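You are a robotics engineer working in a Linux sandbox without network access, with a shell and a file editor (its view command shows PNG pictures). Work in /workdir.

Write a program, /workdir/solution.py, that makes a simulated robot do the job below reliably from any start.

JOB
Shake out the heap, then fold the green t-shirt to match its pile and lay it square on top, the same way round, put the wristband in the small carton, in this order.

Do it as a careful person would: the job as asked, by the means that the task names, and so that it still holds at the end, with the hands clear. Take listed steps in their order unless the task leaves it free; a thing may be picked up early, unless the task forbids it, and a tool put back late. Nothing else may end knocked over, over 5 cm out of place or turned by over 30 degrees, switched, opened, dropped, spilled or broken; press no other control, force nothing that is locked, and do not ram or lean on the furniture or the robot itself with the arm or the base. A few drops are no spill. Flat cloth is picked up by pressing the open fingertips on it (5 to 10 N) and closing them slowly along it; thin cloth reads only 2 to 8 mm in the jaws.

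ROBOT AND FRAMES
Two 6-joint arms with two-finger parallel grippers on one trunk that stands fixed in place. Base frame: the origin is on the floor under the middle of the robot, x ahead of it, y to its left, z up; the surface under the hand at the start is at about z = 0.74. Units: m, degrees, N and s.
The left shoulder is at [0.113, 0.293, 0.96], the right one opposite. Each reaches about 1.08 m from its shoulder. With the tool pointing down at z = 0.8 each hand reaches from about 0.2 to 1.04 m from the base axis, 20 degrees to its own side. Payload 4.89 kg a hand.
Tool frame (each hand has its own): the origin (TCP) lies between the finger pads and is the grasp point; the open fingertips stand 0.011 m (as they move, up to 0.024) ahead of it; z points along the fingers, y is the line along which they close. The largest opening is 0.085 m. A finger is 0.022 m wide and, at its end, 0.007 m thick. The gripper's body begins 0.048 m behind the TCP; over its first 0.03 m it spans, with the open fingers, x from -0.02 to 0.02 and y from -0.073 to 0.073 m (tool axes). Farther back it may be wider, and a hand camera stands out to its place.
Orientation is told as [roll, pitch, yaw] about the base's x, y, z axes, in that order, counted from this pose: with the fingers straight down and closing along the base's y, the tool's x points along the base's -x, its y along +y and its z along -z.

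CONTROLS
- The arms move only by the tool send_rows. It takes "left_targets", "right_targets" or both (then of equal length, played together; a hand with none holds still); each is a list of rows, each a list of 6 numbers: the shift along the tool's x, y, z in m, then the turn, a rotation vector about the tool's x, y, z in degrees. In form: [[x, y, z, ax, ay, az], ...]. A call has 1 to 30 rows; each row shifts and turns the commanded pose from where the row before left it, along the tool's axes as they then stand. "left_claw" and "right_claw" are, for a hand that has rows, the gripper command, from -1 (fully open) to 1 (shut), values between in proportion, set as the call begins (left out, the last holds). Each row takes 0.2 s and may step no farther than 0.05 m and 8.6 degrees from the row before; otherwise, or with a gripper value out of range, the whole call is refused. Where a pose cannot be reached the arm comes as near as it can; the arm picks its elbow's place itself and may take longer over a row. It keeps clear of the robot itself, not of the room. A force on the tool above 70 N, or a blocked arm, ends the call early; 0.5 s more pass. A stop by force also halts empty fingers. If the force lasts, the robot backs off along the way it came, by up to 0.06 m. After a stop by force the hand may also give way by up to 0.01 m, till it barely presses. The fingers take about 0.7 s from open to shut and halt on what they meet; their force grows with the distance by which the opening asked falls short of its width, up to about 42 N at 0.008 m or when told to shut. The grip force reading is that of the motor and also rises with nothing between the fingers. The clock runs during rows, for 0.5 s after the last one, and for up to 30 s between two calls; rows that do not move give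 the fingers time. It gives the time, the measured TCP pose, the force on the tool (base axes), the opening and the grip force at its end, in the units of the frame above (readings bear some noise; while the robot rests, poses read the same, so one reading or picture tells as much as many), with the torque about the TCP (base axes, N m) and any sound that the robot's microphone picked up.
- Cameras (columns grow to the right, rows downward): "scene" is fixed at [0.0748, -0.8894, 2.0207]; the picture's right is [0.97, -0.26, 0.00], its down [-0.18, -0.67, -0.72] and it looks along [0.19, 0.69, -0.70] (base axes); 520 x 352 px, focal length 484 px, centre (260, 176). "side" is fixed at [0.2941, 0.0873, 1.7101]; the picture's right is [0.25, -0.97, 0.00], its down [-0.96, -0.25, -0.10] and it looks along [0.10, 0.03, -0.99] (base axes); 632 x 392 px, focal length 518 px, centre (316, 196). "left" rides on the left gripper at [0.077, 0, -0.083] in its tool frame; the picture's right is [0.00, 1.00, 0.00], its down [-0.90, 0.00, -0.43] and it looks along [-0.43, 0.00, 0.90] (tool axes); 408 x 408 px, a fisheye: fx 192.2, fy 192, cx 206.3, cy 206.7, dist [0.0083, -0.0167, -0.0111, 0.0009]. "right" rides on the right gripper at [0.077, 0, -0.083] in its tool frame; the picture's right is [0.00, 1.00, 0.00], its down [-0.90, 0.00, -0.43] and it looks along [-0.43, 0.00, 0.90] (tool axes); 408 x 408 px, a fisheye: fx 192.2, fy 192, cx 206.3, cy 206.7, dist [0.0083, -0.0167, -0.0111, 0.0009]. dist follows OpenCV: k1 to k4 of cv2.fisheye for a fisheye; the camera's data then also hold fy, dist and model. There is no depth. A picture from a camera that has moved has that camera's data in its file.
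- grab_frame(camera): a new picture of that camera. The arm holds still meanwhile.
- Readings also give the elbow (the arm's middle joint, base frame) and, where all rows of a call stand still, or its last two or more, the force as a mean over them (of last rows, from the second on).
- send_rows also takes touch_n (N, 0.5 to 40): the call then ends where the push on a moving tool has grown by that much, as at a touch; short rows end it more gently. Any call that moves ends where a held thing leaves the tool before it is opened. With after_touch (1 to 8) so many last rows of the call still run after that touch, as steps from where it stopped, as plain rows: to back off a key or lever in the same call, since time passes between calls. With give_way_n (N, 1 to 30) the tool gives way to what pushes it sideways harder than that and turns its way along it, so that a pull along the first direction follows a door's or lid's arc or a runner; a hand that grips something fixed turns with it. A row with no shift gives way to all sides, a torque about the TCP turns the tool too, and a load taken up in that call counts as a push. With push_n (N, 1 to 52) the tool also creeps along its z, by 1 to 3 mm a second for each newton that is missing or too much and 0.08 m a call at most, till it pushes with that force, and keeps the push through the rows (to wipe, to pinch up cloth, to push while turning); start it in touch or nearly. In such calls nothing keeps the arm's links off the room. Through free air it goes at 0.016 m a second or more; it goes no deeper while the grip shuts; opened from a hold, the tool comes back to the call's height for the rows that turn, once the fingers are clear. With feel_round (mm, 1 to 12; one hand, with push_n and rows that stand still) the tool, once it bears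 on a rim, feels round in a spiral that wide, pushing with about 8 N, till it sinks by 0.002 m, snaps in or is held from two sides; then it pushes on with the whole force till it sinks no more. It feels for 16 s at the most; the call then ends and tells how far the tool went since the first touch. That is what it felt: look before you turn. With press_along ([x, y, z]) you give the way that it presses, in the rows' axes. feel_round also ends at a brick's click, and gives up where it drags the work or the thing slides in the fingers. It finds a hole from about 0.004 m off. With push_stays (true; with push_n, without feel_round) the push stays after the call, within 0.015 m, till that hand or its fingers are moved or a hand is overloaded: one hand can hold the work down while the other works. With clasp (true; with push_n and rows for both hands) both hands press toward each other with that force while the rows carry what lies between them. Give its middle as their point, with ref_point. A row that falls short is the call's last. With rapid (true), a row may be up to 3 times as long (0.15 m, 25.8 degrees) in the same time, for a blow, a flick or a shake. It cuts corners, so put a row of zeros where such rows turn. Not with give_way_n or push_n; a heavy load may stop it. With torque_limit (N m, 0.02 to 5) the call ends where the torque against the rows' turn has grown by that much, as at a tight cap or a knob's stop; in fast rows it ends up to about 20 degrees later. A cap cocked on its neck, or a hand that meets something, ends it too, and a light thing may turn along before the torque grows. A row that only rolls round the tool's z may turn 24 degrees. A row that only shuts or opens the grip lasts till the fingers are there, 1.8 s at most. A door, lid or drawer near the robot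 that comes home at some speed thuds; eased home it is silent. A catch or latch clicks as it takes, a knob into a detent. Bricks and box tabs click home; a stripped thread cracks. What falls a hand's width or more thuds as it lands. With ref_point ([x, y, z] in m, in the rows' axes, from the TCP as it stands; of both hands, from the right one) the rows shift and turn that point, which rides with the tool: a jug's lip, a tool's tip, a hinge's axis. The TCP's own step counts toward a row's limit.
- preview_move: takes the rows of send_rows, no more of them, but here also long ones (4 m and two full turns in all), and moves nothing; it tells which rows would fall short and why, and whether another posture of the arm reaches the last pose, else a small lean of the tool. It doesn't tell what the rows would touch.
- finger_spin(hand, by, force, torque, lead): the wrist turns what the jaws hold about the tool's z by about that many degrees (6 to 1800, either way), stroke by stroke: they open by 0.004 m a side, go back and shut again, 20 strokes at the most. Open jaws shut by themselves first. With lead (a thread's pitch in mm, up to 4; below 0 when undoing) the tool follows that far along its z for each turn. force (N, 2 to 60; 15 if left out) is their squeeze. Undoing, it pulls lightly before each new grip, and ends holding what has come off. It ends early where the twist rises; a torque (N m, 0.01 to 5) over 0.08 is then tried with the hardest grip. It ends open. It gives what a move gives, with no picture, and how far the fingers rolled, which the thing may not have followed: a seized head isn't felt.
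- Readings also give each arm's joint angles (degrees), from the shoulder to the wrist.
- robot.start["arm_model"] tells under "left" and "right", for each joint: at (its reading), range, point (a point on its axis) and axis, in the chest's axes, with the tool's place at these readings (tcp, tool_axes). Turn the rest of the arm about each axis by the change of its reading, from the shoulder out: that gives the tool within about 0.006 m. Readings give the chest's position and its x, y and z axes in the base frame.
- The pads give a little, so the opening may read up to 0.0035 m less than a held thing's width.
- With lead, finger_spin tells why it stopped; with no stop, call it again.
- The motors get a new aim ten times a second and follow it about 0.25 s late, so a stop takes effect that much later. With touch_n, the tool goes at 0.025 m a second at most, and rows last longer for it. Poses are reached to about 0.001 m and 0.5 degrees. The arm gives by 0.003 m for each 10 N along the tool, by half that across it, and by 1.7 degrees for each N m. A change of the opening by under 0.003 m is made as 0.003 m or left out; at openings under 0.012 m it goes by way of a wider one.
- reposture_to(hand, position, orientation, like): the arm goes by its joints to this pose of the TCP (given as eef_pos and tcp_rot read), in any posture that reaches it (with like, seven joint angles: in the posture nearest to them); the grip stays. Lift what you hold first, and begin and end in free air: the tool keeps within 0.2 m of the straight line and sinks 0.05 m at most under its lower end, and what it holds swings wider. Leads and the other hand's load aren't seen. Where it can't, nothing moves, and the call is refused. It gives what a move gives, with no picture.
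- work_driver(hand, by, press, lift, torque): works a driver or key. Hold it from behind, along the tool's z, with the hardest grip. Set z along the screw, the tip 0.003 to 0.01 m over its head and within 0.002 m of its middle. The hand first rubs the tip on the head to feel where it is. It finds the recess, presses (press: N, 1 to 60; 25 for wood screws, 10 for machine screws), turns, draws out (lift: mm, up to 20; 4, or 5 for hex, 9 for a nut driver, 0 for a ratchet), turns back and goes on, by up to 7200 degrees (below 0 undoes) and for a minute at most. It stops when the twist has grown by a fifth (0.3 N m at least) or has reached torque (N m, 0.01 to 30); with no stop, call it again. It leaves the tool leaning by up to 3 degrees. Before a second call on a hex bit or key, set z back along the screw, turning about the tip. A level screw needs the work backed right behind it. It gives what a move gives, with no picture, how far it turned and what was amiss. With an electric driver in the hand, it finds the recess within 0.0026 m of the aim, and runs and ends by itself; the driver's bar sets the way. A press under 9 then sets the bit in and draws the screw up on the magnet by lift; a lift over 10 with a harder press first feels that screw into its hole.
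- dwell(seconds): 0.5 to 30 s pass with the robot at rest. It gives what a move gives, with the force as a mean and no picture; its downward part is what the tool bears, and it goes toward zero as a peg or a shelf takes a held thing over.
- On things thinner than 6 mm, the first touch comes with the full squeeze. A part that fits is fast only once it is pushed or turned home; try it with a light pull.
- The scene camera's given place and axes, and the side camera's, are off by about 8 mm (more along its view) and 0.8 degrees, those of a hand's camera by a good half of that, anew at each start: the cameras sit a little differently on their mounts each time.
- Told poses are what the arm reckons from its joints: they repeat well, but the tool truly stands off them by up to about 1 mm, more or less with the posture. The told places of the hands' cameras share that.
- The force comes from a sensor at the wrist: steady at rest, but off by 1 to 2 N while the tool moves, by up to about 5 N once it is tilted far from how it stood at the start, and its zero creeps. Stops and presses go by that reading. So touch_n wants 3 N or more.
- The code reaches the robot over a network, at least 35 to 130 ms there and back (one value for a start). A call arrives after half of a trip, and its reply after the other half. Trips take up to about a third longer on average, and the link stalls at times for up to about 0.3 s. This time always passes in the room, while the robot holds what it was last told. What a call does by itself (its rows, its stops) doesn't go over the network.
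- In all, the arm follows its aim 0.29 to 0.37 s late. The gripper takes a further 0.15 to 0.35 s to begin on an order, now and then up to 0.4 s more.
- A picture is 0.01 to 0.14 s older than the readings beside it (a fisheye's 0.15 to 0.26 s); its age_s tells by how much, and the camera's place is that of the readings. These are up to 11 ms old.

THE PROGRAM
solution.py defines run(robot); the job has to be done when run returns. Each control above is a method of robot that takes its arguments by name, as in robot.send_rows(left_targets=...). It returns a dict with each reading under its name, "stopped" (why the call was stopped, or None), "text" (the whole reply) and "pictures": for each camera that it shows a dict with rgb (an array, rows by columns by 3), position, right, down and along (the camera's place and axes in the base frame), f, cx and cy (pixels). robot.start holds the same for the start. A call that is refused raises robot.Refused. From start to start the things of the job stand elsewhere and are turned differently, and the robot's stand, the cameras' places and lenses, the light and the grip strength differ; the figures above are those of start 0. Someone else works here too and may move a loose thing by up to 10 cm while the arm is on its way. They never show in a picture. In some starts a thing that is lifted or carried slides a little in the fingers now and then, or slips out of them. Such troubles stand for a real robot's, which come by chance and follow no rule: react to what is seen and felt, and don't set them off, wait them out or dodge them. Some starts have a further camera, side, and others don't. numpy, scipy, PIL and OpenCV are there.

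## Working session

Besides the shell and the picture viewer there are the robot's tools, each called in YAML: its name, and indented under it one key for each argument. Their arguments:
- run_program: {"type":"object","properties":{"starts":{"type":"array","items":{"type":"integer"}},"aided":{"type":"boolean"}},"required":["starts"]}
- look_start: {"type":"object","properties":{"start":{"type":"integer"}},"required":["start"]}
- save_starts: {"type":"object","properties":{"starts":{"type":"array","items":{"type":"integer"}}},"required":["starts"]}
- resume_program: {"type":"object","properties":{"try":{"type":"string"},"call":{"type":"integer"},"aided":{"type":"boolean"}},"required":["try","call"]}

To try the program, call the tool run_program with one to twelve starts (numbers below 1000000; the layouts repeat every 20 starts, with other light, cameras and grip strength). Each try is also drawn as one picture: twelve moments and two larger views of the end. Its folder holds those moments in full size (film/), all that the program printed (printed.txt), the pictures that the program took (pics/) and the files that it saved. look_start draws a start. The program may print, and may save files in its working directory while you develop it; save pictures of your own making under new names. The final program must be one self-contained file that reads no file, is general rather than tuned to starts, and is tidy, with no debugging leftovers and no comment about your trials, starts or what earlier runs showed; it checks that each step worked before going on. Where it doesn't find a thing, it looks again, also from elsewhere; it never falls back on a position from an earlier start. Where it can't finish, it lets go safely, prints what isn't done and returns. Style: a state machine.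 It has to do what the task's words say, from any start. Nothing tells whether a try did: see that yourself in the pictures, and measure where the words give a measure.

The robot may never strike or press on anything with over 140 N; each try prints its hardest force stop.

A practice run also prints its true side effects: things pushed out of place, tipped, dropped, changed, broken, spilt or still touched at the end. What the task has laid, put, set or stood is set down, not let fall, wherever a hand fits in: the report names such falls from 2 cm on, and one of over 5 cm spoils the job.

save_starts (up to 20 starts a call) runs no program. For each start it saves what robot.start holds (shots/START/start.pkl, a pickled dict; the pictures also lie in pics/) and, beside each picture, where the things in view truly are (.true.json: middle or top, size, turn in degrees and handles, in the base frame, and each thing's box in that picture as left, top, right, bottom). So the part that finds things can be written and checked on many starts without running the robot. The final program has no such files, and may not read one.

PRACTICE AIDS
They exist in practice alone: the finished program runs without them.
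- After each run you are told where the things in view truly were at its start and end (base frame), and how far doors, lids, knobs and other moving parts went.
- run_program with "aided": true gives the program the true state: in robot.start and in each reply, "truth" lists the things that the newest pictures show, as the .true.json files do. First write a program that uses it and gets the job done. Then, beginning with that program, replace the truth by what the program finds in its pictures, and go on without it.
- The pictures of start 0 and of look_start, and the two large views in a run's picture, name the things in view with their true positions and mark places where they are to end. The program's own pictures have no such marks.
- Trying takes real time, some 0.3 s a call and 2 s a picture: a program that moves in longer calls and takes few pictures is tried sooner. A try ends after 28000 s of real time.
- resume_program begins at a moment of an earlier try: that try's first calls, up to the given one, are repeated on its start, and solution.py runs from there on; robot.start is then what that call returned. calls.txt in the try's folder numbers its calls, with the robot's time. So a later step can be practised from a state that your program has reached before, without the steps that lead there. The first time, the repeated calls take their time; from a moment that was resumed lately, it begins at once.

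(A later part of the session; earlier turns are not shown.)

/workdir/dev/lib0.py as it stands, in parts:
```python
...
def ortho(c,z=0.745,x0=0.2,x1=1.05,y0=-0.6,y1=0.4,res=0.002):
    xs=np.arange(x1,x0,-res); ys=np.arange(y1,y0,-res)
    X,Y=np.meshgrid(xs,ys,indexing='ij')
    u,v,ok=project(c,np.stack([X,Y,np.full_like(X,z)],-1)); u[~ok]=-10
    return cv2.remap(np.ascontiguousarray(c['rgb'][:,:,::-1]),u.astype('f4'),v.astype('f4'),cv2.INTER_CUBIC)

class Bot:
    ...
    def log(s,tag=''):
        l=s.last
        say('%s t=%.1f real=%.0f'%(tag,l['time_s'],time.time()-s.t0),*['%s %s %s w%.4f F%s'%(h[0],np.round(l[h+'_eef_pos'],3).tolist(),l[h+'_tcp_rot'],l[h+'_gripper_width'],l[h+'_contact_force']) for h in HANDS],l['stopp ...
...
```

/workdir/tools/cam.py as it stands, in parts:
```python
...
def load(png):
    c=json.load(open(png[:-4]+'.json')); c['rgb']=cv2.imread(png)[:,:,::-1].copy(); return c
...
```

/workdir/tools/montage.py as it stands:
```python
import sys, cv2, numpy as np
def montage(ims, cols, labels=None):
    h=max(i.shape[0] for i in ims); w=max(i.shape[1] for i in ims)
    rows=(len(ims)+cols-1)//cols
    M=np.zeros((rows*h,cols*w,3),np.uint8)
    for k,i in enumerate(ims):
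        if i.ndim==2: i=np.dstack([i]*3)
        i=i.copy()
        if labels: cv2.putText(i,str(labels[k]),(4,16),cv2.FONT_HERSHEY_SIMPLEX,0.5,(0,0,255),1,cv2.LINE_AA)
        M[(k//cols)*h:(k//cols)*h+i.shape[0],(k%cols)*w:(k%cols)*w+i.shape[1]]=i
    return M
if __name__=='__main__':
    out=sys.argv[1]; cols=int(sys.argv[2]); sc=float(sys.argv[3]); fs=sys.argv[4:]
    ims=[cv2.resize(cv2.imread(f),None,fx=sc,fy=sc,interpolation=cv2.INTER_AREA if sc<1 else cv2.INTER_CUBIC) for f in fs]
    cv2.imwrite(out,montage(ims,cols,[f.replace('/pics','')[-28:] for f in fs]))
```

run_program:
  starts: [0,1,2,3,4,6,7,8,9,12,14,18]
  aided: true

```text
start 0: the program ran to its end; ended at 58 s after 30 calls; force stops 0; side effects: none; picture: runs/004_start0/film.png
truly, at the start (base frame, m): green t-shirt middle [0.455, -0.018, 0.777], its own corners (two of the hem, then the upper outer ends) [[0.443, 0.05, 0.742], [0.473, 0.005, 0.742], [0.465, -0.129, 0.741], [0.392, -0.004, 0.745]], the middle of its top edge [0.448, -0.052, 0.797], 16% lying open; wristband middle [0.353, 0.311, 0.765], turned -90.0 degrees; band carton top [0.466, 0.366, 0.744], turned -90.0 degrees; small carton middle [0.466, 0.366, 0.765], turned -90.0 degrees
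truly, at the end (base frame, m): green t-shirt middle [0.777, -0.012, 0.761], its own corners (two of the hem, then the upper outer ends) [[0.835, 0.18, 0.753], [0.714, -0.078, 0.756], [0.775, -0.186, 0.747], [0.824, -0.072, 0.761]], the middle of its top edge [0.767, -0.169, 0.753], 26% lying open; wristband middle [0.353, 0.311, 0.765], turned -90.0 degrees; band carton top [0.466, 0.366, 0.744], turned -90.0 degrees

start 1: the program ran to its end; ended at 53 s after 29 calls; force stops 0; side effects: none; picture: runs/004_start1/film.png
truly, at the start (base frame, m): green t-shirt middle [0.455, -0.018, 0.777], its own corners (two of the hem, then the upper outer ends) [[0.443, 0.05, 0.742], [0.473, 0.005, 0.742], [0.465, -0.129, 0.741], [0.392, -0.004, 0.745]], the middle of its top edge [0.448, -0.052, 0.797], 16% lying open; wristband middle [0.364, 0.278, 0.765], turned -113.0 degrees; band carton top [0.516, 0.341, 0.744], turned -110.0 degrees; small carton middle [0.516, 0.341, 0.765], turned -110.0 degrees
truly, at the end (base frame, m): green t-shirt middle [0.771, -0.041, 0.761], its own corners (two of the hem, then the upper outer ends) [[0.82, 0.023, 0.766], [0.694, -0.128, 0.756], [0.869, -0.184, 0.746], [0.721, 0.077, 0.741]], the middle of its top edge [0.776, 0.021, 0.742], 28% lying open; wristband middle [0.364, 0.278, 0.765], turned -113.0 degrees; band carton top [0.516, 0.341, 0.744], turned -110.0 degrees

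start 2: the program ran to its end; ended at 61 s after 30 calls; force stops 0; side effects: none; picture: runs/004_start2/film.png
truly, at the start (base frame, m): green t-shirt middle [0.505, -0.018, 0.777], its own corners (two of the hem, then the upper outer ends) [[0.493, 0.05, 0.742], [0.523, 0.006, 0.742], [0.515, -0.129, 0.741], [0.442, -0.004, 0.745]], the middle of its top edge [0.498, -0.052, 0.797], 16% lying open; wristband middle [0.443, 0.319, 0.765], turned -102.0 degrees; band carton top [0.557, 0.324, 0.744], turned -104.0 degrees; small carton middle [0.557, 0.324, 0.765], turned -104.0 degrees
truly, at the end (base frame, m): green t-shirt middle [0.468, -0.098, 0.751], its own corners (two of the hem, then the upper outer ends) [[0.407, 0.09, 0.745], [0.37, -0.173, 0.765], [0.713, -0.201, 0.753], [0.454, -0.149, 0.754]], the middle of its top edge [0.506, -0.24, 0.742], 40% lying open; wristband middle [0.443, 0.319, 0.765], turned -102.0 degrees; band carton top [0.557, 0.324, 0.744], turned -104.0 degrees; folded green t-shirt middle [0.475, -0.447, 0.771], turned -81.0 degrees; folded green t-shirt middle [0.486, -0.435, 0.75], turned -83.0 degrees

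start 3: the program ran to its end; ended at 60 s after 37 calls; force stops 2, the hardest at 70 N; side effects: none; picture: runs/004_start3/film.png
truly, at the start (base frame, m): green t-shirt middle [0.475, -0.042, 0.777], its own corners (two of the hem, then the upper outer ends) [[0.487, -0.11, 0.742], [0.457, -0.065, 0.742], [0.465, 0.069, 0.741], [0.538, -0.056, 0.745]], the middle of its top edge [0.482, -0.008, 0.797], 16% lying open; wristband middle [0.331, 0.339, 0.765], turned -94.0 degrees; band carton top [0.493, 0.296, 0.744], turned -70.0 degrees; small carton middle [0.493, 0.296, 0.765], turned -70.0 degrees
truly, at the end (base frame, m): green t-shirt middle [0.535, -0.045, 0.746], its own corners (two of the hem, then the upper outer ends) [[0.463, 0.229, 0.752], [0.627, -0.01, 0.763], [0.436, -0.306, 0.755], [0.72, 0.073, 0.746]], the middle of its top edge [0.647, -0.18, 0.742], 61% lying open; wristband middle [0.331, 0.339, 0.765], turned -94.0 degrees; band carton top [0.493, 0.328, 0.744], turned -80.0 degrees

start 4: the program ran to its end; ended at 55 s after 30 calls; force stops 1, the hardest at 70 N; side effects: none; picture: runs/004_start4/film.png
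truly, at the start (base frame, m): green t-shirt middle [0.455, -0.018, 0.777], its own corners (two of the hem, then the upper outer ends) [[0.443, 0.05, 0.742], [0.473, 0.005, 0.742], [0.465, -0.129, 0.741], [0.392, -0.004, 0.745]], the middle of its top edge [0.448, -0.052, 0.797], 16% lying open; wristband middle [0.363, 0.336, 0.765], turned -88.0 degrees; band carton top [0.49, 0.327, 0.744], turned -83.0 degrees; small carton middle [0.49, 0.327, 0.765], turned -83.0 degrees
truly, at the end (base frame, m): green t-shirt middle [0.779, 0.04, 0.764], its own corners (two of the hem, then the upper outer ends) [[0.847, 0.19, 0.745], [0.76, -0.039, 0.802], [0.851, -0.144, 0.741], [0.754, 0.143, 0.741]], the middle of its top edge [0.717, 0.061, 0.742], 22% lying open; wristband middle [0.363, 0.336, 0.765], turned -88.0 degrees; band carton top [0.49, 0.327, 0.744], turned -83.0 degrees

start 6: the program ran to its end; ended at 59 s after 37 calls; force stops 0; side effects: pressed on leaflet rack with the arm or base; picture: runs/004_start6/film.png
truly, at the start (base frame, m): green t-shirt middle [0.456, -0.04, 0.775], its own corners (two of the hem, then the upper outer ends) [[0.537, -0.045, 0.742], [0.461, -0.063, 0.741], [0.439, 0.058, 0.741], [0.517, -0.113, 0.743]], the middle of its top edge [0.365, 0.013, 0.741], 17% lying open; wristband middle [0.317, 0.339, 0.765], turned -106.0 degrees; band carton top [0.454, 0.364, 0.744], turned -90.0 degrees; small carton middle [0.454, 0.364, 0.765], turned -90.0 degrees
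truly, at the end (base frame, m): green t-shirt middle [0.48, -0.068, 0.761], its own corners (two of the hem, then the upper outer ends) [[0.525, -0.031, 0.776], [0.489, -0.073, 0.81], [0.455, -0.179, 0.787], [0.441, 0.119, 0.751]], the middle of its top edge [0.477, -0.017, 0.749], 22% lying open; wristband middle [0.317, 0.339, 0.765], turned -106.0 degrees; band carton top [0.454, 0.364, 0.744], turned -90.0 degrees

start 7: the program ran to its end; ended at 58 s after 37 calls; force stops 0; side effects: none; picture: runs/004_start7/film.png
truly, at the start (base frame, m): green t-shirt middle [0.474, -0.02, 0.775], its own corners (two of the hem, then the upper outer ends) [[0.393, -0.015, 0.742], [0.469, 0.003, 0.741], [0.491, -0.118, 0.741], [0.413, 0.053, 0.743]], the middle of its top edge [0.565, -0.073, 0.741], 17% lying open; wristband middle [0.341, 0.287, 0.765], turned -93.0 degrees; band carton top [0.465, 0.31, 0.744], turned -95.0 degrees; small carton middle [0.465, 0.31, 0.765], turned -95.0 degrees
truly, at the end (base frame, m): green t-shirt middle [0.522, -0.098, 0.756], its own corners (two of the hem, then the upper outer ends) [[0.599, -0.162, 0.742], [0.599, -0.218, 0.753], [0.496, -0.285, 0.759], [0.453, 0.155, 0.756]], the middle of its top edge [0.624, -0.048, 0.745], 40% lying open; wristband middle [0.341, 0.287, 0.765], turned -93.0 degrees; band carton top [0.465, 0.31, 0.744], turned -95.0 degrees

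start 8: the program ran to its end; ended at 62 s after 30 calls; force stops 0; side effects: none; picture: runs/004_start8/film.png
truly, at the start (base frame, m): green t-shirt middle [0.455, -0.018, 0.777], its own corners (two of the hem, then the upper outer ends) [[0.443, 0.05, 0.742], [0.473, 0.005, 0.742], [0.465, -0.129, 0.741], [0.392, -0.004, 0.745]], the middle of its top edge [0.448, -0.052, 0.797], 16% lying open; wristband middle [0.342, 0.277, 0.765], turned -105.0 degrees; band carton top [0.484, 0.363, 0.744], turned -71.0 degrees; small carton middle [0.484, 0.363, 0.765], turned -71.0 degrees
truly, at the end (base frame, m): green t-shirt middle [0.741, -0.131, 0.761], its own corners (two of the hem, then the upper outer ends) [[0.798, 0.017, 0.758], [0.63, -0.132, 0.768], [0.753, -0.217, 0.741], [0.746, -0.099, 0.784]], the middle of its top edge [0.801, -0.169, 0.77], 25% lying open; wristband middle [0.342, 0.277, 0.765], turned -105.0 degrees; band carton top [0.484, 0.363, 0.744], turned -71.0 degrees

start 9: the program ran to its end; ended at 62 s after 37 calls; force stops 0; side effects: none; picture: runs/004_start9/film.png
truly, at the start (base frame, m): green t-shirt middle [0.474, -0.02, 0.775], its own corners (two of the hem, then the upper outer ends) [[0.393, -0.015, 0.742], [0.469, 0.003, 0.741], [0.491, -0.118, 0.741], [0.413, 0.053, 0.743]], the middle of its top edge [0.565, -0.073, 0.741], 17% lying open; wristband middle [0.358, 0.327, 0.765], turned -85.0 degrees; band carton top [0.456, 0.303, 0.744], turned -86.0 degrees; small carton middle [0.456, 0.303, 0.765], turned -86.0 degrees
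truly, at the end (base frame, m): green t-shirt middle [0.52, -0.096, 0.757], its own corners (two of the hem, then the upper outer ends) [[0.615, -0.147, 0.744], [0.596, -0.199, 0.757], [0.497, -0.281, 0.758], [0.453, 0.16, 0.754]], the middle of its top edge [0.618, -0.046, 0.744], 37% lying open; wristband middle [0.358, 0.327, 0.765], turned -85.0 degrees; band carton top [0.456, 0.303, 0.744], turned -86.0 degrees

start 12: the program ran to its end; ended at 57 s after 30 calls; force stops 0; side effects: none; picture: runs/004_start12/film.png
truly, at the start (base frame, m): green t-shirt middle [0.475, -0.042, 0.777], its own corners (two of the hem, then the upper outer ends) [[0.487, -0.11, 0.742], [0.457, -0.065, 0.742], [0.465, 0.069, 0.741], [0.538, -0.056, 0.745]], the middle of its top edge [0.482, -0.008, 0.797], 16% lying open; wristband middle [0.349, 0.336, 0.765], turned -121.0 degrees; band carton top [0.512, 0.328, 0.744], turned -77.0 degrees; small carton middle [0.512, 0.328, 0.765], turned -77.0 degrees
truly, at the end (base frame, m): green t-shirt middle [0.772, 0.006, 0.761], its own corners (two of the hem, then the upper outer ends) [[0.807, 0.172, 0.782], [0.722, -0.053, 0.757], [0.745, -0.142, 0.742], [0.802, -0.025, 0.758]], the middle of its top edge [0.819, -0.133, 0.766], 23% lying open; wristband middle [0.349, 0.336, 0.765], turned -121.0 degrees; band carton top [0.512, 0.328, 0.744], turned -77.0 degrees

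start 14: the program ran to its end; ended at 53 s after 30 calls; force stops 0; side effects: none; picture: runs/004_start14/film.png
truly, at the start (base frame, m): green t-shirt middle [0.475, -0.042, 0.777], its own corners (two of the hem, then the upper outer ends) [[0.487, -0.11, 0.742], [0.457, -0.065, 0.742], [0.465, 0.069, 0.741], [0.538, -0.056, 0.745]], the middle of its top edge [0.482, -0.008, 0.797], 16% lying open; wristband middle [0.321, 0.315, 0.765], turned -97.0 degrees; band carton top [0.482, 0.329, 0.744], turned -65.0 degrees; small carton middle [0.482, 0.329, 0.765], turned -65.0 degrees
truly, at the end (base frame, m): green t-shirt middle [0.758, -0.102, 0.765], its own corners (two of the hem, then the upper outer ends) [[0.789, 0.149, 0.756], [0.739, -0.063, 0.824], [0.764, -0.251, 0.741], [0.757, -0.077, 0.742]], the middle of its top edge [0.841, -0.151, 0.768], 25% lying open; wristband middle [0.321, 0.315, 0.765], turned -97.0 degrees; band carton top [0.482, 0.329, 0.744], turned -65.0 degrees

start 18: the program ran to its end; ended at 58 s after 30 calls; force stops 0; side effects: none; picture: runs/004_start18/film.png
truly, at the start (base frame, m): green t-shirt middle [0.455, -0.018, 0.777], its own corners (two of the hem, then the upper outer ends) [[0.443, 0.05, 0.742], [0.473, 0.006, 0.742], [0.465, -0.129, 0.741], [0.392, -0.004, 0.745]], the middle of its top edge [0.448, -0.052, 0.797], 16% lying open; wristband middle [0.335, 0.325, 0.765], turned -90.0 degrees; band carton top [0.461, 0.325, 0.744], turned -105.0 degrees; small carton middle [0.461, 0.325, 0.765], turned -105.0 degrees
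truly, at the end (base frame, m): green t-shirt middle [0.744, -0.128, 0.76], its own corners (two of the hem, then the upper outer ends) [[0.822, -0.008, 0.75], [0.603, -0.164, 0.75], [0.793, -0.176, 0.741], [0.709, -0.158, 0.791]], the middle of its top edge [0.721, -0.234, 0.756], 27% lying open; wristband middle [0.335, 0.325, 0.765], turned -90.0 degrees; band carton top [0.461, 0.325, 0.744], turned -105.0 degrees
```

```bash
cd /workdir; ls runs; ls runs/004_start0; cut -c1-250 runs/004_start0/log.txt
```

```text
002_start0
003_start0
003_start3
003_start6
003_start7
004_start0
004_start1
004_start12
004_start14
004_start18
004_start2
004_start3
004_start4
004_start6
004_start7
004_start8
004_start9
calls.txt
film
film.png
log.txt
o01_line.png
o02_diag.png
o03_diag.png
o04_hem.png
o05_hem.png
pics
printed.txt
solution.py
down t=5.3 real=8 l [0.6, 0.251, 1.121] [0.0, 0.0, 0.0] w0.0851 F[-0.3, 0.2, 0.9] r [0.464, -0.119, 0.765] [0.3, 0.0, 5.2] w0.0451 F[0.5, -1.2, 4.1]  []
shut t=11.0 real=62 l [0.599, 0.251, 1.121] [0.0, 0.0, 0.0] w0.0851 F[-0.6, -0.2, 0.7] r [0.464, -0.118, 0.767] [0.4, 0.0, 5.3] w0.0063 F[-0.8, 1.5, 9.8]  []
laid t=17.7 real=128 l [0.6, 0.251, 1.121] [0.0, 0.0, 0.0] w0.0851 F[-1.1, 0.6, 0.5] r [0.678, -0.452, 0.798] [-0.2, 0.1, -0.1] w0.0038 F[-0.2, -0.3, 0.1]  []
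   truth [[0.615, 0.005, 0.742], [0.589, -0.135, 0.745], [0.681, -0.452, 0.778], [0.486, -0.025, 0.744]] [0.581, -0.246, 0.742] 0.35 0.794
far corner 0
down t=22.6 real=182 l [0.617, -0.007, 0.766] [-0.6, -0.2, 3.8] w0.0455 F[-2.5, -0.1, 7.6] r [0.678, -0.451, 0.798] [-0.1, 0.1, -0.1] w0.0038 F[-0.1, -0.1, 0.1]  []
shut t=24.3 real=200 l [0.617, -0.008, 0.769] [-0.6, -0.6, 3.6] w0.0038 F[0.8, -1.7, 10.3] r [0.678, -0.451, 0.798] [-0.1, 0.1, -0.1] w0.0038 F[0.1, 0.2, 0.1]  []
L 0.4487255285806681
up t=28.3 real=245 l [0.703, 0.172, 1.145] [0.4, 0.8, 0.2] w0.0035 F[-0.2, -0.3, 0.4] r [0.7, -0.273, 1.149] [-0.3, 0.0, -0.1] w0.0038 F[-0.3, -0.9, -0.2]  []
stretch 0.464 t=30.1 real=261 l [0.7, 0.183, 1.15] [0.4, 0.8, 0.2] w0.0035 F[-1.1, -0.6, 0.7] r [0.7, -0.282, 1.15] [-0.3, 0.0, 0.0] w0.0038 F[0.2, 0.0, -0.5]  []
stretch 0.479 t=31.0 real=270 l [0.7, 0.19, 1.15] [0.3, 0.8, 0.2] w0.0035 F[-0.7, -0.4, -0.3] r [0.699, -0.289, 1.15] [-0.3, 0.0, 0.0] w0.0038 F[-0.3, 0.8, -0.1]  []
stretch 0.494 t=31.9 real=279 l [0.7, 0.197, 1.151] [0.3, 0.8, 0.2] w0.0035 F[-0.1, -1.6, 1.4] r [0.7, -0.297, 1.15] [-0.3, 0.0, 0.0] w0.0038 F[0.6, 1.0, 0.0]  []
   truth [[0.699, 0.198, 1.123], [0.711, -0.004, 0.904], [0.703, -0.297, 1.13], [0.683, 0.117, 0.865]] [0.695, -0.154, 0.918] 0.16 1.156
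   truth [[0.699, 0.198, 1.123], [0.711, -0.004, 0.904], [0.703, -0.297, 1.13], [0.683, 0.118, 0.865]] [0.695, -0.154, 0.918] 0.16 1.156
laid2 t=35.4 real=318 l [0.461, 0.198, 0.774] [0.3, 0.4, 0.2] w0.0035 F[-0.5, 0.3, 2.0] r [0.46, -0.296, 0.776] [-0.3, -0.1, 0.0] w0.0038 F[-0.4, -0.3, -1.1]  []
   truth [[0.46, 0.207, 0.744], [0.671, 0.004, 0.746], [0.472, -0.295, 0.75], [0.706, 0.126, 0.746]] [0.65, -0.151, 0.742] 0.54 0.791
   truth [[0.46, 0.207, 0.744], [0.671, 0.004, 0.746], [0.472, -0.295, 0.75], [0.706, 0.126, 0.746]] [0.65, -0.151, 0.742] 0.54 0.791
down t=44.7 real=375 l [0.465, 0.198, 0.768] [-0.4, -0.2, 18.7] w0.0465 F[-0.8, -1.5, 11.1] r [0.663, 0.004, 0.766] [0.2, 0.4, -75.4] w0.0451 F[0.6, -0.5, 2.8]  []
shut t=47.2 real=414 l [0.466, 0.198, 0.77] [-0.3, -0.5, 18.6] w0.0046 F[0.6, -0.1, 15.8] r [0.662, 0.005, 0.768] [0.1, 0.5, -75.4] w0.0046 F[-2.1, -0.2, 6.3]  []
L 0.27599827898014145
up t=50.7 real=456 l [0.623, 0.106, 1.242] [-0.2, 0.4, 0.2] w0.0038 F[-1.4, -1.6, 0.3] r [0.62, -0.167, 1.247] [-0.1, 0.0, -0.1] w0.0046 F[1.5, 2.2, -0.9]  []
stretch 0.291 t=51.6 real=466 l [0.621, 0.115, 1.25] [-0.2, 0.7, 0.2] w0.0038 F[-1.9, -5.3, 0.6] r [0.62, -0.174, 1.251] [0.0, 0.0, -0.1] w0.0046 F[0.9, 5.6, -0.4]  []
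   truth [[0.62, 0.116, 1.224], [0.624, -0.173, 1.242], [0.612, -0.196, 0.868], [0.649, -0.102, 1.174]] [0.702, -0.149, 1.109] 0.13 1.253
   truth [[0.62, 0.116, 1.224], [0.624, -0.173, 1.242], [0.616, -0.197, 0.868], [0.65, -0.102, 1.175]] [0.7, -0.144, 1.109] 0.13 1.253
laid3 t=53.1 real=483 l [0.769, 0.113, 1.145] [-0.4, 1.3, 0.0] w0.0038 F[-0.9, -3.7, 1.4] r [0.771, -0.173, 1.142] [0.4, 0.8, -0.1] w0.0046 F[1.1, 3.5, -0.4] stopped in row 4 (left hand): the arm was blocked; the commanded pose is now the measured on
   truth [[0.835, 0.18, 0.753], [0.714, -0.078, 0.756], [0.775, -0.186, 0.747], [0.824, -0.072, 0.761]] [0.767, -0.169, 0.753] 0.26 0.805
   truth [[0.835, 0.18, 0.753], [0.714, -0.078, 0.756], [0.775, -0.186, 0.747], [0.824, -0.072, 0.761]] [0.767, -0.169, 0.753] 0.26 0.805
end t=56.4 real=517 l [0.77, 0.112, 1.16] [-0.5, 0.7, 0.0] w0.0420 F[3.2, 0.6, 3.5] r [0.769, -0.173, 1.142] [0.4, 1.2, -0.3] w0.0423 F[1.1, -0.4, -0.2] stopped in row 2 (left hand): the arm was blocked (hand on something outside); the commanded pose
```

```bash
cd /workdir; grep -H "stopped" runs/004_start*/log.txt | sed -E 's/w0[^ ]* F\[[^]]*\]//g' | cut -c6-230 | head -30; python3 tools/montage.py tmp/a.png 4 1.0 runs/004_start{0,1,2,3,4,6,7,8,9,12,14,18}/o02_diag.png; python3 tools/montage.py tmp/b.png 4 1.0 runs/004_start{0,1,2,3,4,6,7,8,9,12,14,18}/o01_line.png
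```

```text
004_start0/log.txt:laid3 t=53.1 real=483 l [0.769, 0.113, 1.145] [-0.4, 1.3, 0.0]  r [0.771, -0.173, 1.142] [0.4, 0.8, -0.1]  stopped in row 4 (left hand): the arm was blocked; the commanded pose is now the measured one ['the
004_start0/log.txt:end t=56.4 real=517 l [0.77, 0.112, 1.16] [-0.5, 0.7, 0.0]  r [0.769, -0.173, 1.142] [0.4, 1.2, -0.3]  stopped in row 2 (left hand): the arm was blocked (hand on something outside); the commanded pose is no
004_start1/log.txt:laid3 t=50.5 real=540 l [0.77, 0.09, 1.144] [-0.5, 1.0, -0.5]  r [0.772, -0.151, 1.142] [0.4, 0.6, -0.8]  stopped in row 4 (left hand): the arm was blocked; the commanded pose is now the measured one ['the 
004_start1/log.txt:end t=52.8 real=562 l [0.77, 0.089, 1.145] [-0.5, 0.9, -0.6]  r [0.773, -0.15, 1.142] [0.4, 0.6, -0.9]  stopped in row 2 (left hand): the arm was blocked (hand on something outside); the commanded pose is n
004_start12/log.txt:laid3 t=53.7 real=522 l [0.769, 0.102, 1.147] [-0.6, 1.1, -0.6]  r [0.773, -0.164, 1.141] [0.9, 0.5, -1.0]  stopped in row 4 (left hand): the arm was blocked; the commanded pose is now the measured one ['t
004_start12/log.txt:end t=56.8 real=545 l [0.769, 0.102, 1.158] [-0.7, 1.0, -0.7]  r [0.771, -0.163, 1.142] [0.9, 0.9, -1.0]  stopped in row 2 (right hand): the arm was blocked (hand on something outside); the commanded pose 
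004_start14/log.txt:laid3 t=48.0 real=485 l [0.773, 0.106, 1.143] [-0.3, 0.4, -0.1]  r [0.772, -0.164, 1.144] [0.4, 0.4, -0.4]  stopped in row 4 (right hand): the arm was blocked; the commanded pose is now the measured one ['
004_start14/log.txt:end t=52.7 real=519 l [0.76, 0.105, 1.154] [-0.2, 0.4, -0.2]  r [0.758, -0.163, 1.148] [0.4, 1.1, -0.5]  stopped in row 2 (right hand): the arm was blocked; the commanded pose is now the measured one ['lef
004_start18/log.txt:laid3 t=52.8 real=498 l [0.768, 0.112, 1.147] [0.1, 1.3, -0.5]  r [0.775, -0.175, 1.138] [0.4, 0.7, -0.9]  stopped in row 4 (left hand): the arm was blocked; the commanded pose is now the measured one ['th
004_start18/log.txt:end t=57.9 real=532 l [0.755, 0.108, 1.173] [0.2, 1.5, -0.6]  r [0.774, -0.175, 1.137] [0.0, 1.0, -0.6]  stopped in row 2 (right hand): the arm was blocked (hand on something outside); the commanded pose i
004_start3/log.txt:down t=44.5 real=379 l [0.466, 0.219, 0.804] [-0.1, 0.1, 14.6]  r [0.616, -0.011, 0.805] [-0.1, 0.2, -68.1]  stopped in row 15 (left hand): the force on the tool passed its limit at 70 N (the readings are f
004_start3/log.txt:laid3 t=58.5 real=399 l [0.771, 0.167, 1.143] [0.3, 0.5, 0.2]  r [0.771, -0.228, 1.144] [-0.3, 0.5, 0.1]  stopped in row 4 (left hand): the force on the tool passed its limit at 70 N (the readings are from 
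004_start3/log.txt:end t=59.9 real=402 l [0.771, 0.166, 1.159] [0.3, 0.4, 0.2]  r [0.771, -0.228, 1.147] [-0.3, 0.5, 0.1]  stopped in row 2 (right hand): the arm was blocked; the commanded pose is now the measured one ['the r
004_start4/log.txt:shut t=21.7 real=201 l [0.614, -0.032, 0.771] [-0.9, -0.1, 2.6]  r [0.678, -0.452, 0.796] [0.1, 0.0, -0.1]  stopped in row 1 (left hand): the held thing left the tool; the commanded pose is now the measured
004_start4/log.txt:laid3 t=52.1 real=542 l [0.771, 0.105, 1.146] [0.0, 0.8, -0.3]  r [0.769, -0.163, 1.144] [0.2, 0.1, -0.2]  stopped in row 4 (left hand): the force on the tool passed its limit at 70 N (the readings are from
004_start4/log.txt:end t=55.0 real=570 l [0.769, 0.105, 1.146] [0.1, 1.2, -0.4]  r [0.769, -0.164, 1.144] [0.3, 0.2, -0.4]  stopped in row 2 (left hand): the arm was blocked; the commanded pose is now the measured one ['left 
004_start6/log.txt:laid3 t=56.8 real=539 l [0.769, 0.07, 1.137] [-0.2, -0.2, -46.8]  r [0.776, -0.131, 1.142] [0.0, -0.1, 54.4]  stopped in row 4 (left hand): the arm was blocked; the commanded pose is now the measured one ['
004_start6/log.txt:end t=58.6 real=542 l [0.77, 0.07, 1.143] [-0.3, -0.1, -46.8]  r [0.774, -0.131, 1.149] [0.1, 0.0, 54.4]  stopped in row 2 (right hand): the arm was blocked; the commanded pose is now the measured one ['lef
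004_start7/log.txt:laid3 t=55.0 real=405 l [0.766, 0.068, 1.138] [0.0, 0.0, 15.5]  r [0.769, -0.128, 1.13] [0.1, 0.3, 14.6]  stopped in row 4 (right hand): the arm was blocked; the commanded pose is now the measured one ['the
004_start8/log.txt:laid3 t=58.3 real=540 l [0.769, 0.117, 1.143] [-0.8, 1.2, -0.3]  r [0.774, -0.179, 1.141] [0.3, 0.0, -0.1]  stopped in row 4 (left hand): the arm was blocked; the commanded pose is now the measured one ['th
004_start8/log.txt:end t=61.8 real=572 l [0.77, 0.115, 1.146] [-0.6, 1.0, -0.4]  r [0.773, -0.18, 1.141] [0.1, 0.6, -0.2]  stopped in row 2 (right hand): the arm was blocked (hand on something outside); the commanded pose is 
004_start9/log.txt:laid3 t=57.6 real=440 l [0.778, 0.076, 1.137] [0.0, -0.2, 56.6]  r [0.778, -0.136, 1.139] [0.1, -0.2, 34.5]  stopped in row 4 (right hand): the arm was blocked; the commanded pose is now the measured one ['
004_start9/log.txt:end t=61.9 real=445 l [0.771, 0.074, 1.127] [0.4, -0.1, 56.7]  r [0.768, -0.136, 1.129] [0.4, 0.1, 34.6]  stopped in row 2 (left hand): the arm was blocked (hand on something outside); the commanded pose is
```

View /workdir/tmp/a.png

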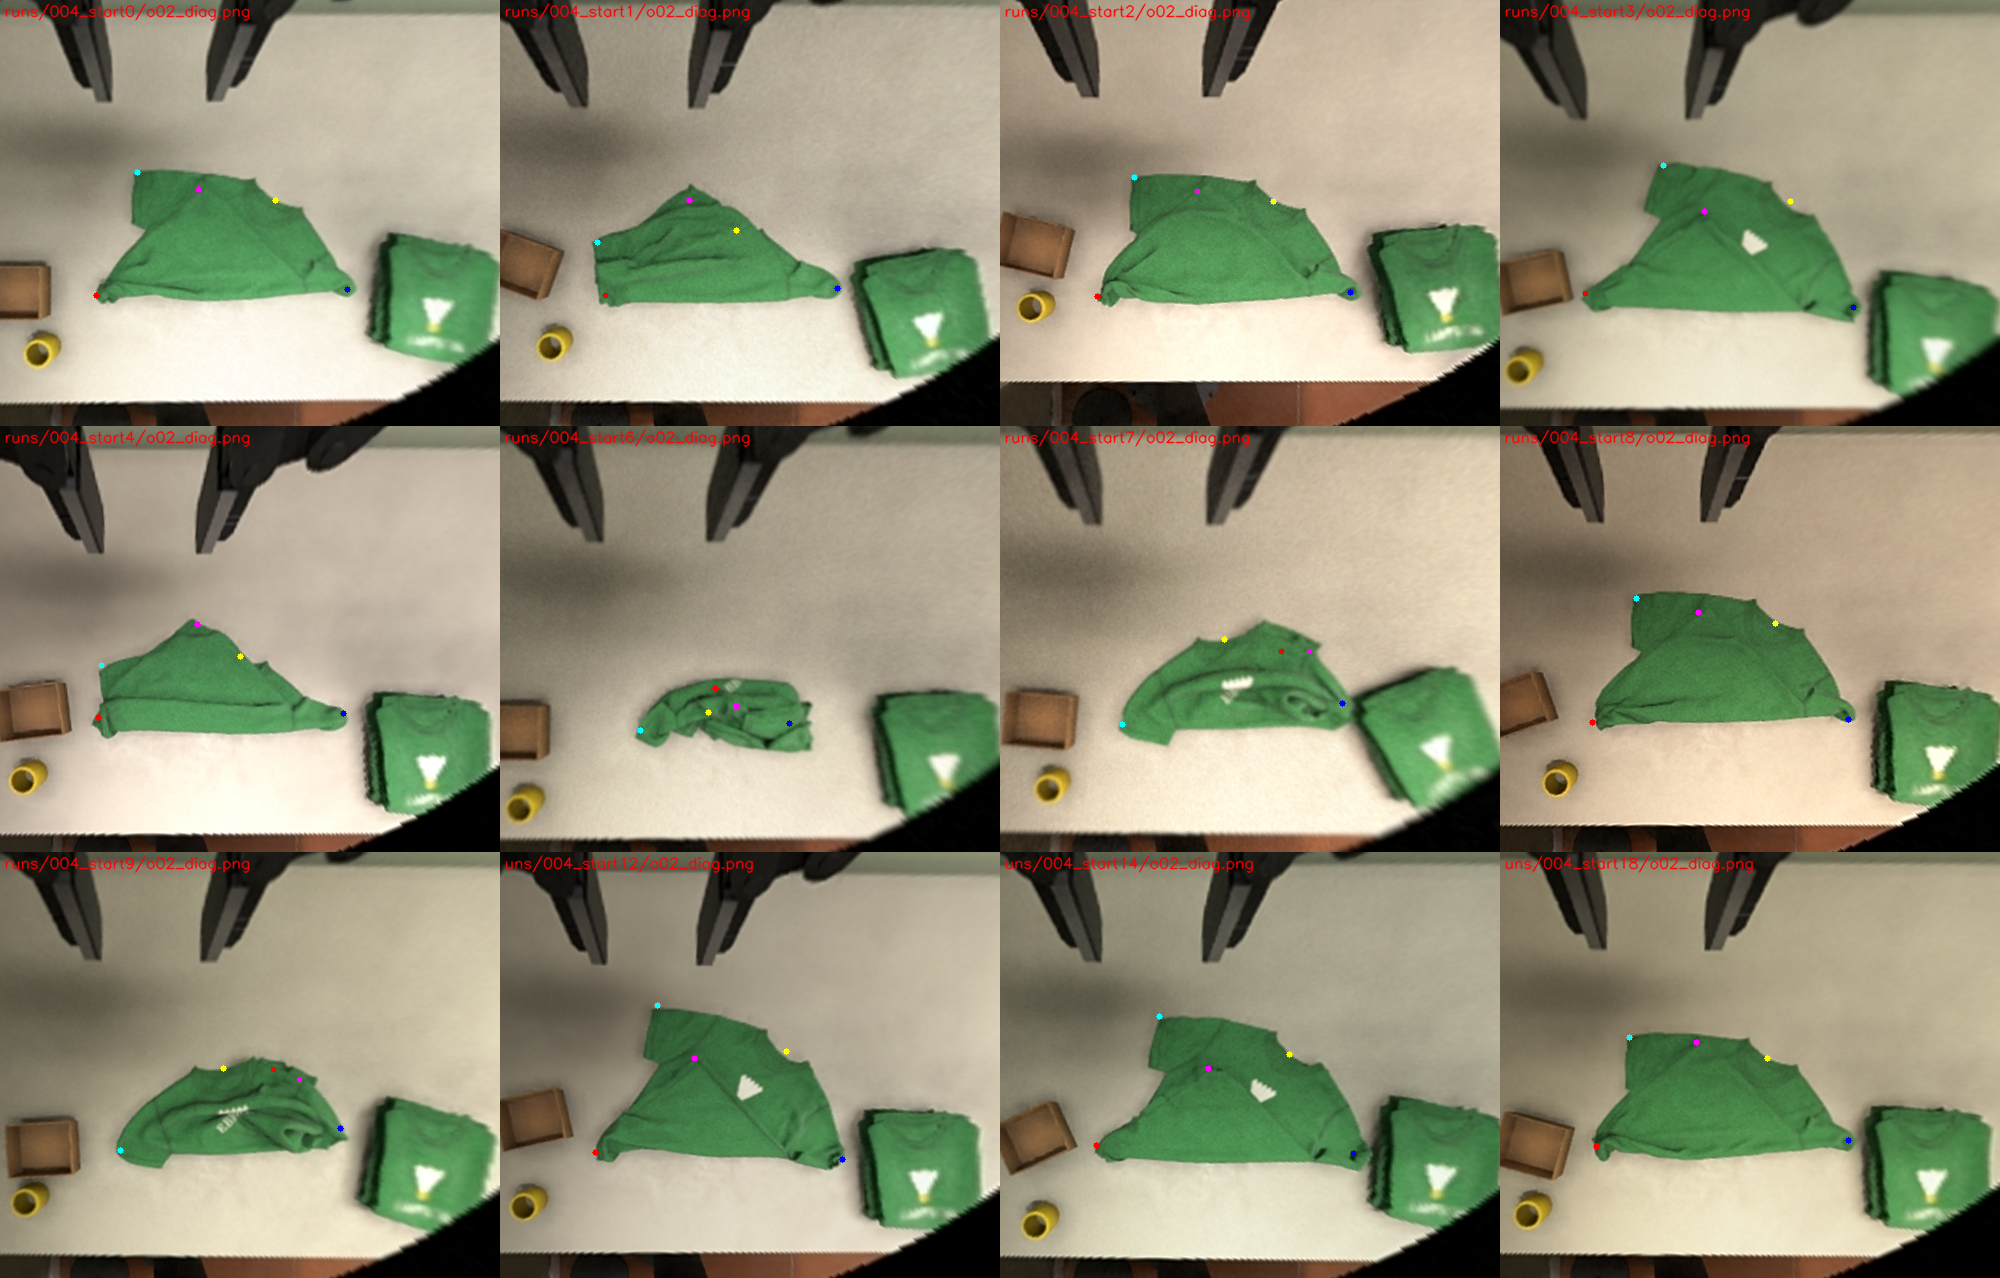

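View /workdir/tmp/b.png

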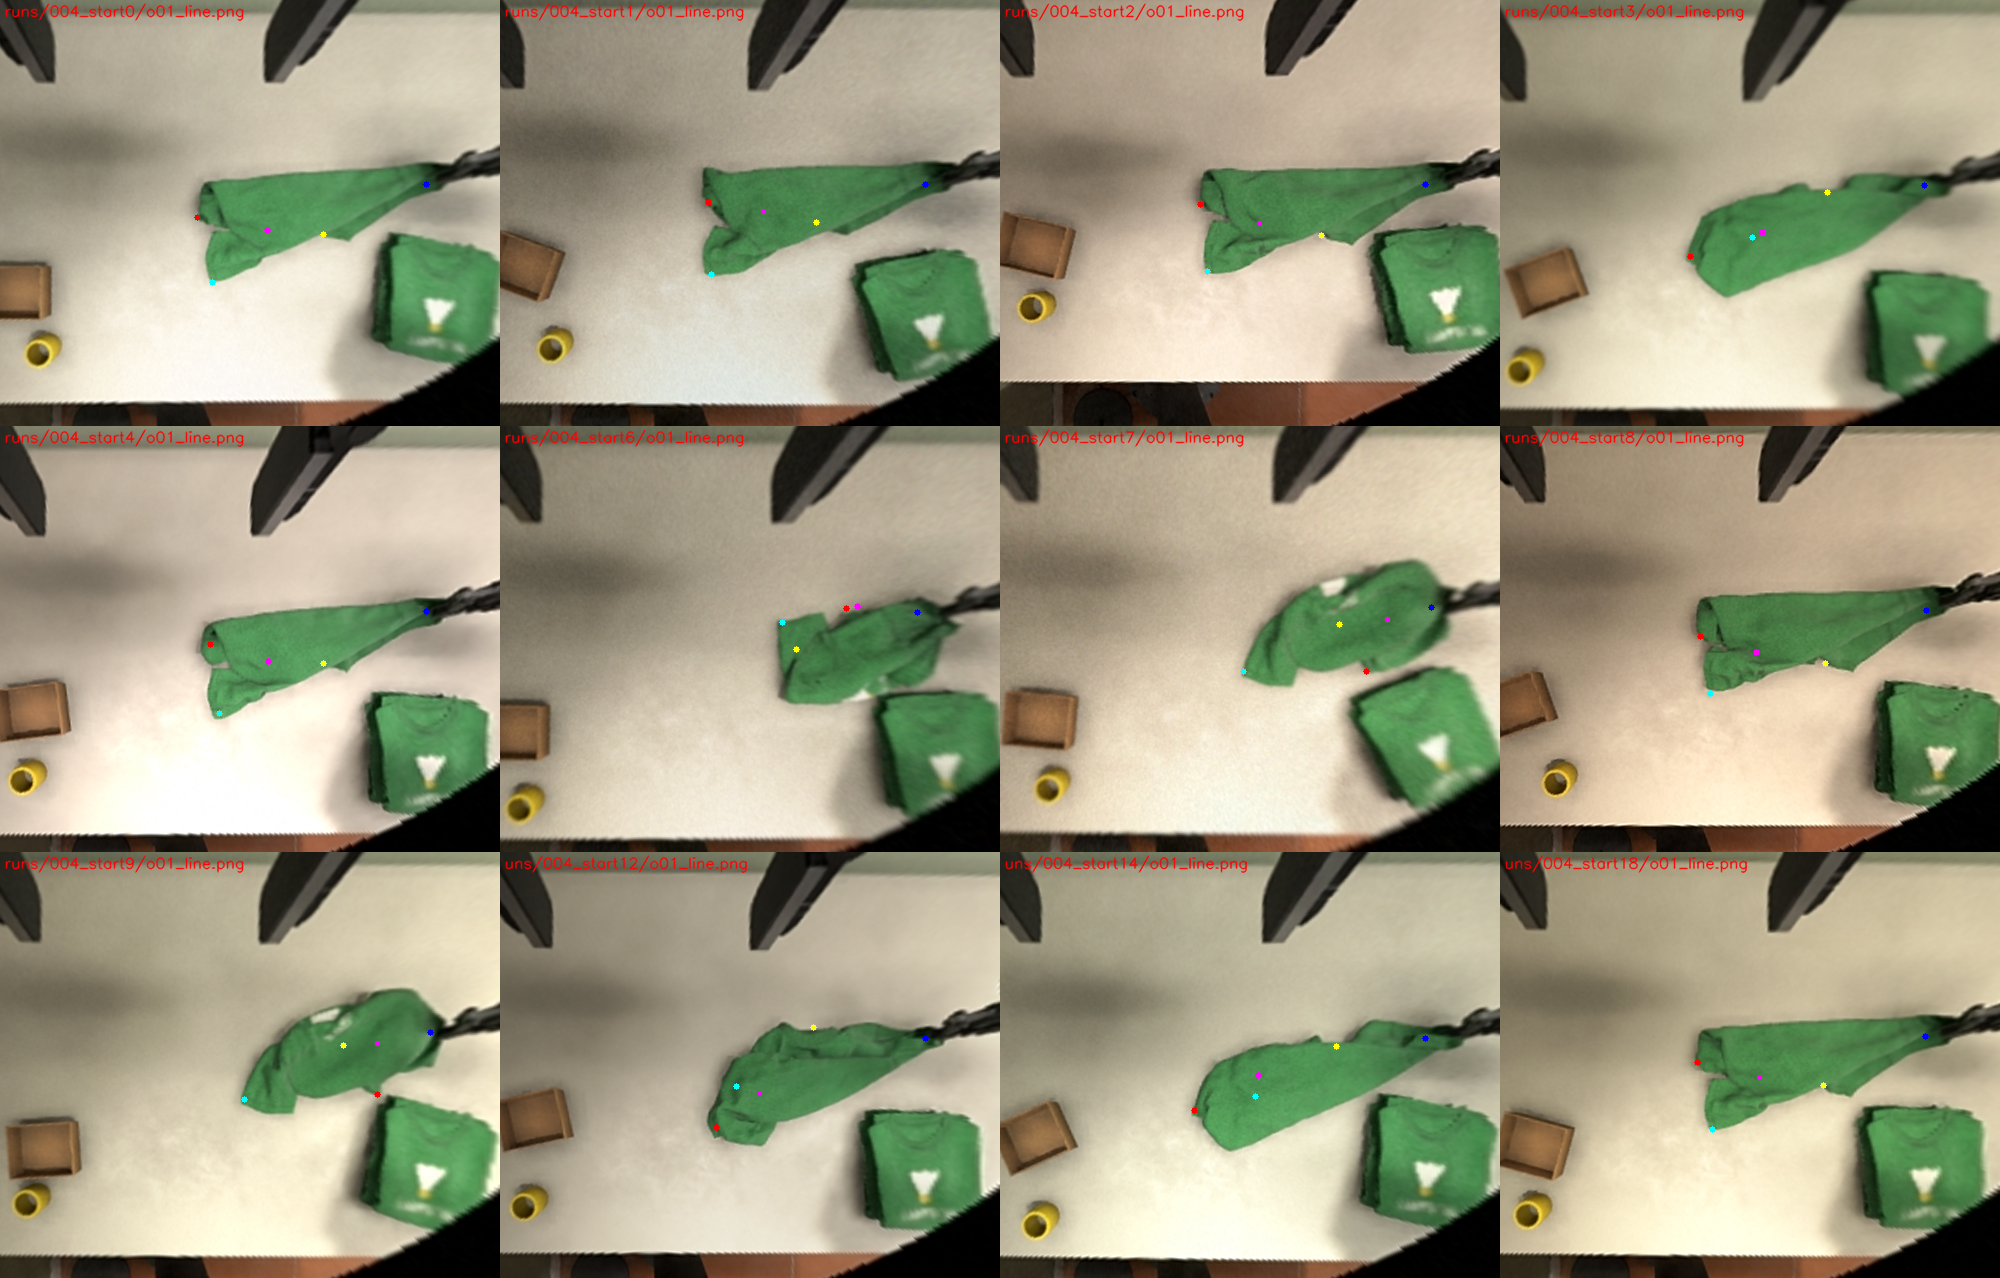

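```bash
cd /workdir
python3 - <<'E'
import sys,glob; sys.path.insert(0,'tools')
from cam import *; from montage import montage
ims=[]
for s in (3,0):
    f=sorted(glob.glob(f'runs/004_start{s}/pics/*_left.png'))[3]; print(f)
    ims.append(ortho(load(f),z=0.745,x0=0.38,x1=0.8,y0=-0.35,y1=0.28,res=0.0007))
c=load('runs/002_start0/pics/002_right.png'); ims.append(ortho(c,z=0.778,x0=0.25,x1=0.67,y0=-0.7,y1=-0.2,res=0.0007))
ims.append(cv2.resize(cv2.imread(sorted(glob.glob('runs/004_start3/pics/*_side.png'))[1]),None,fx=1.4,fy=1.4))
cv2.imwrite('tmp/a.png',montage(ims,2))
E
```

```text
runs/004_start3/pics/023_left.png
runs/004_start0/pics/024_left.png
```

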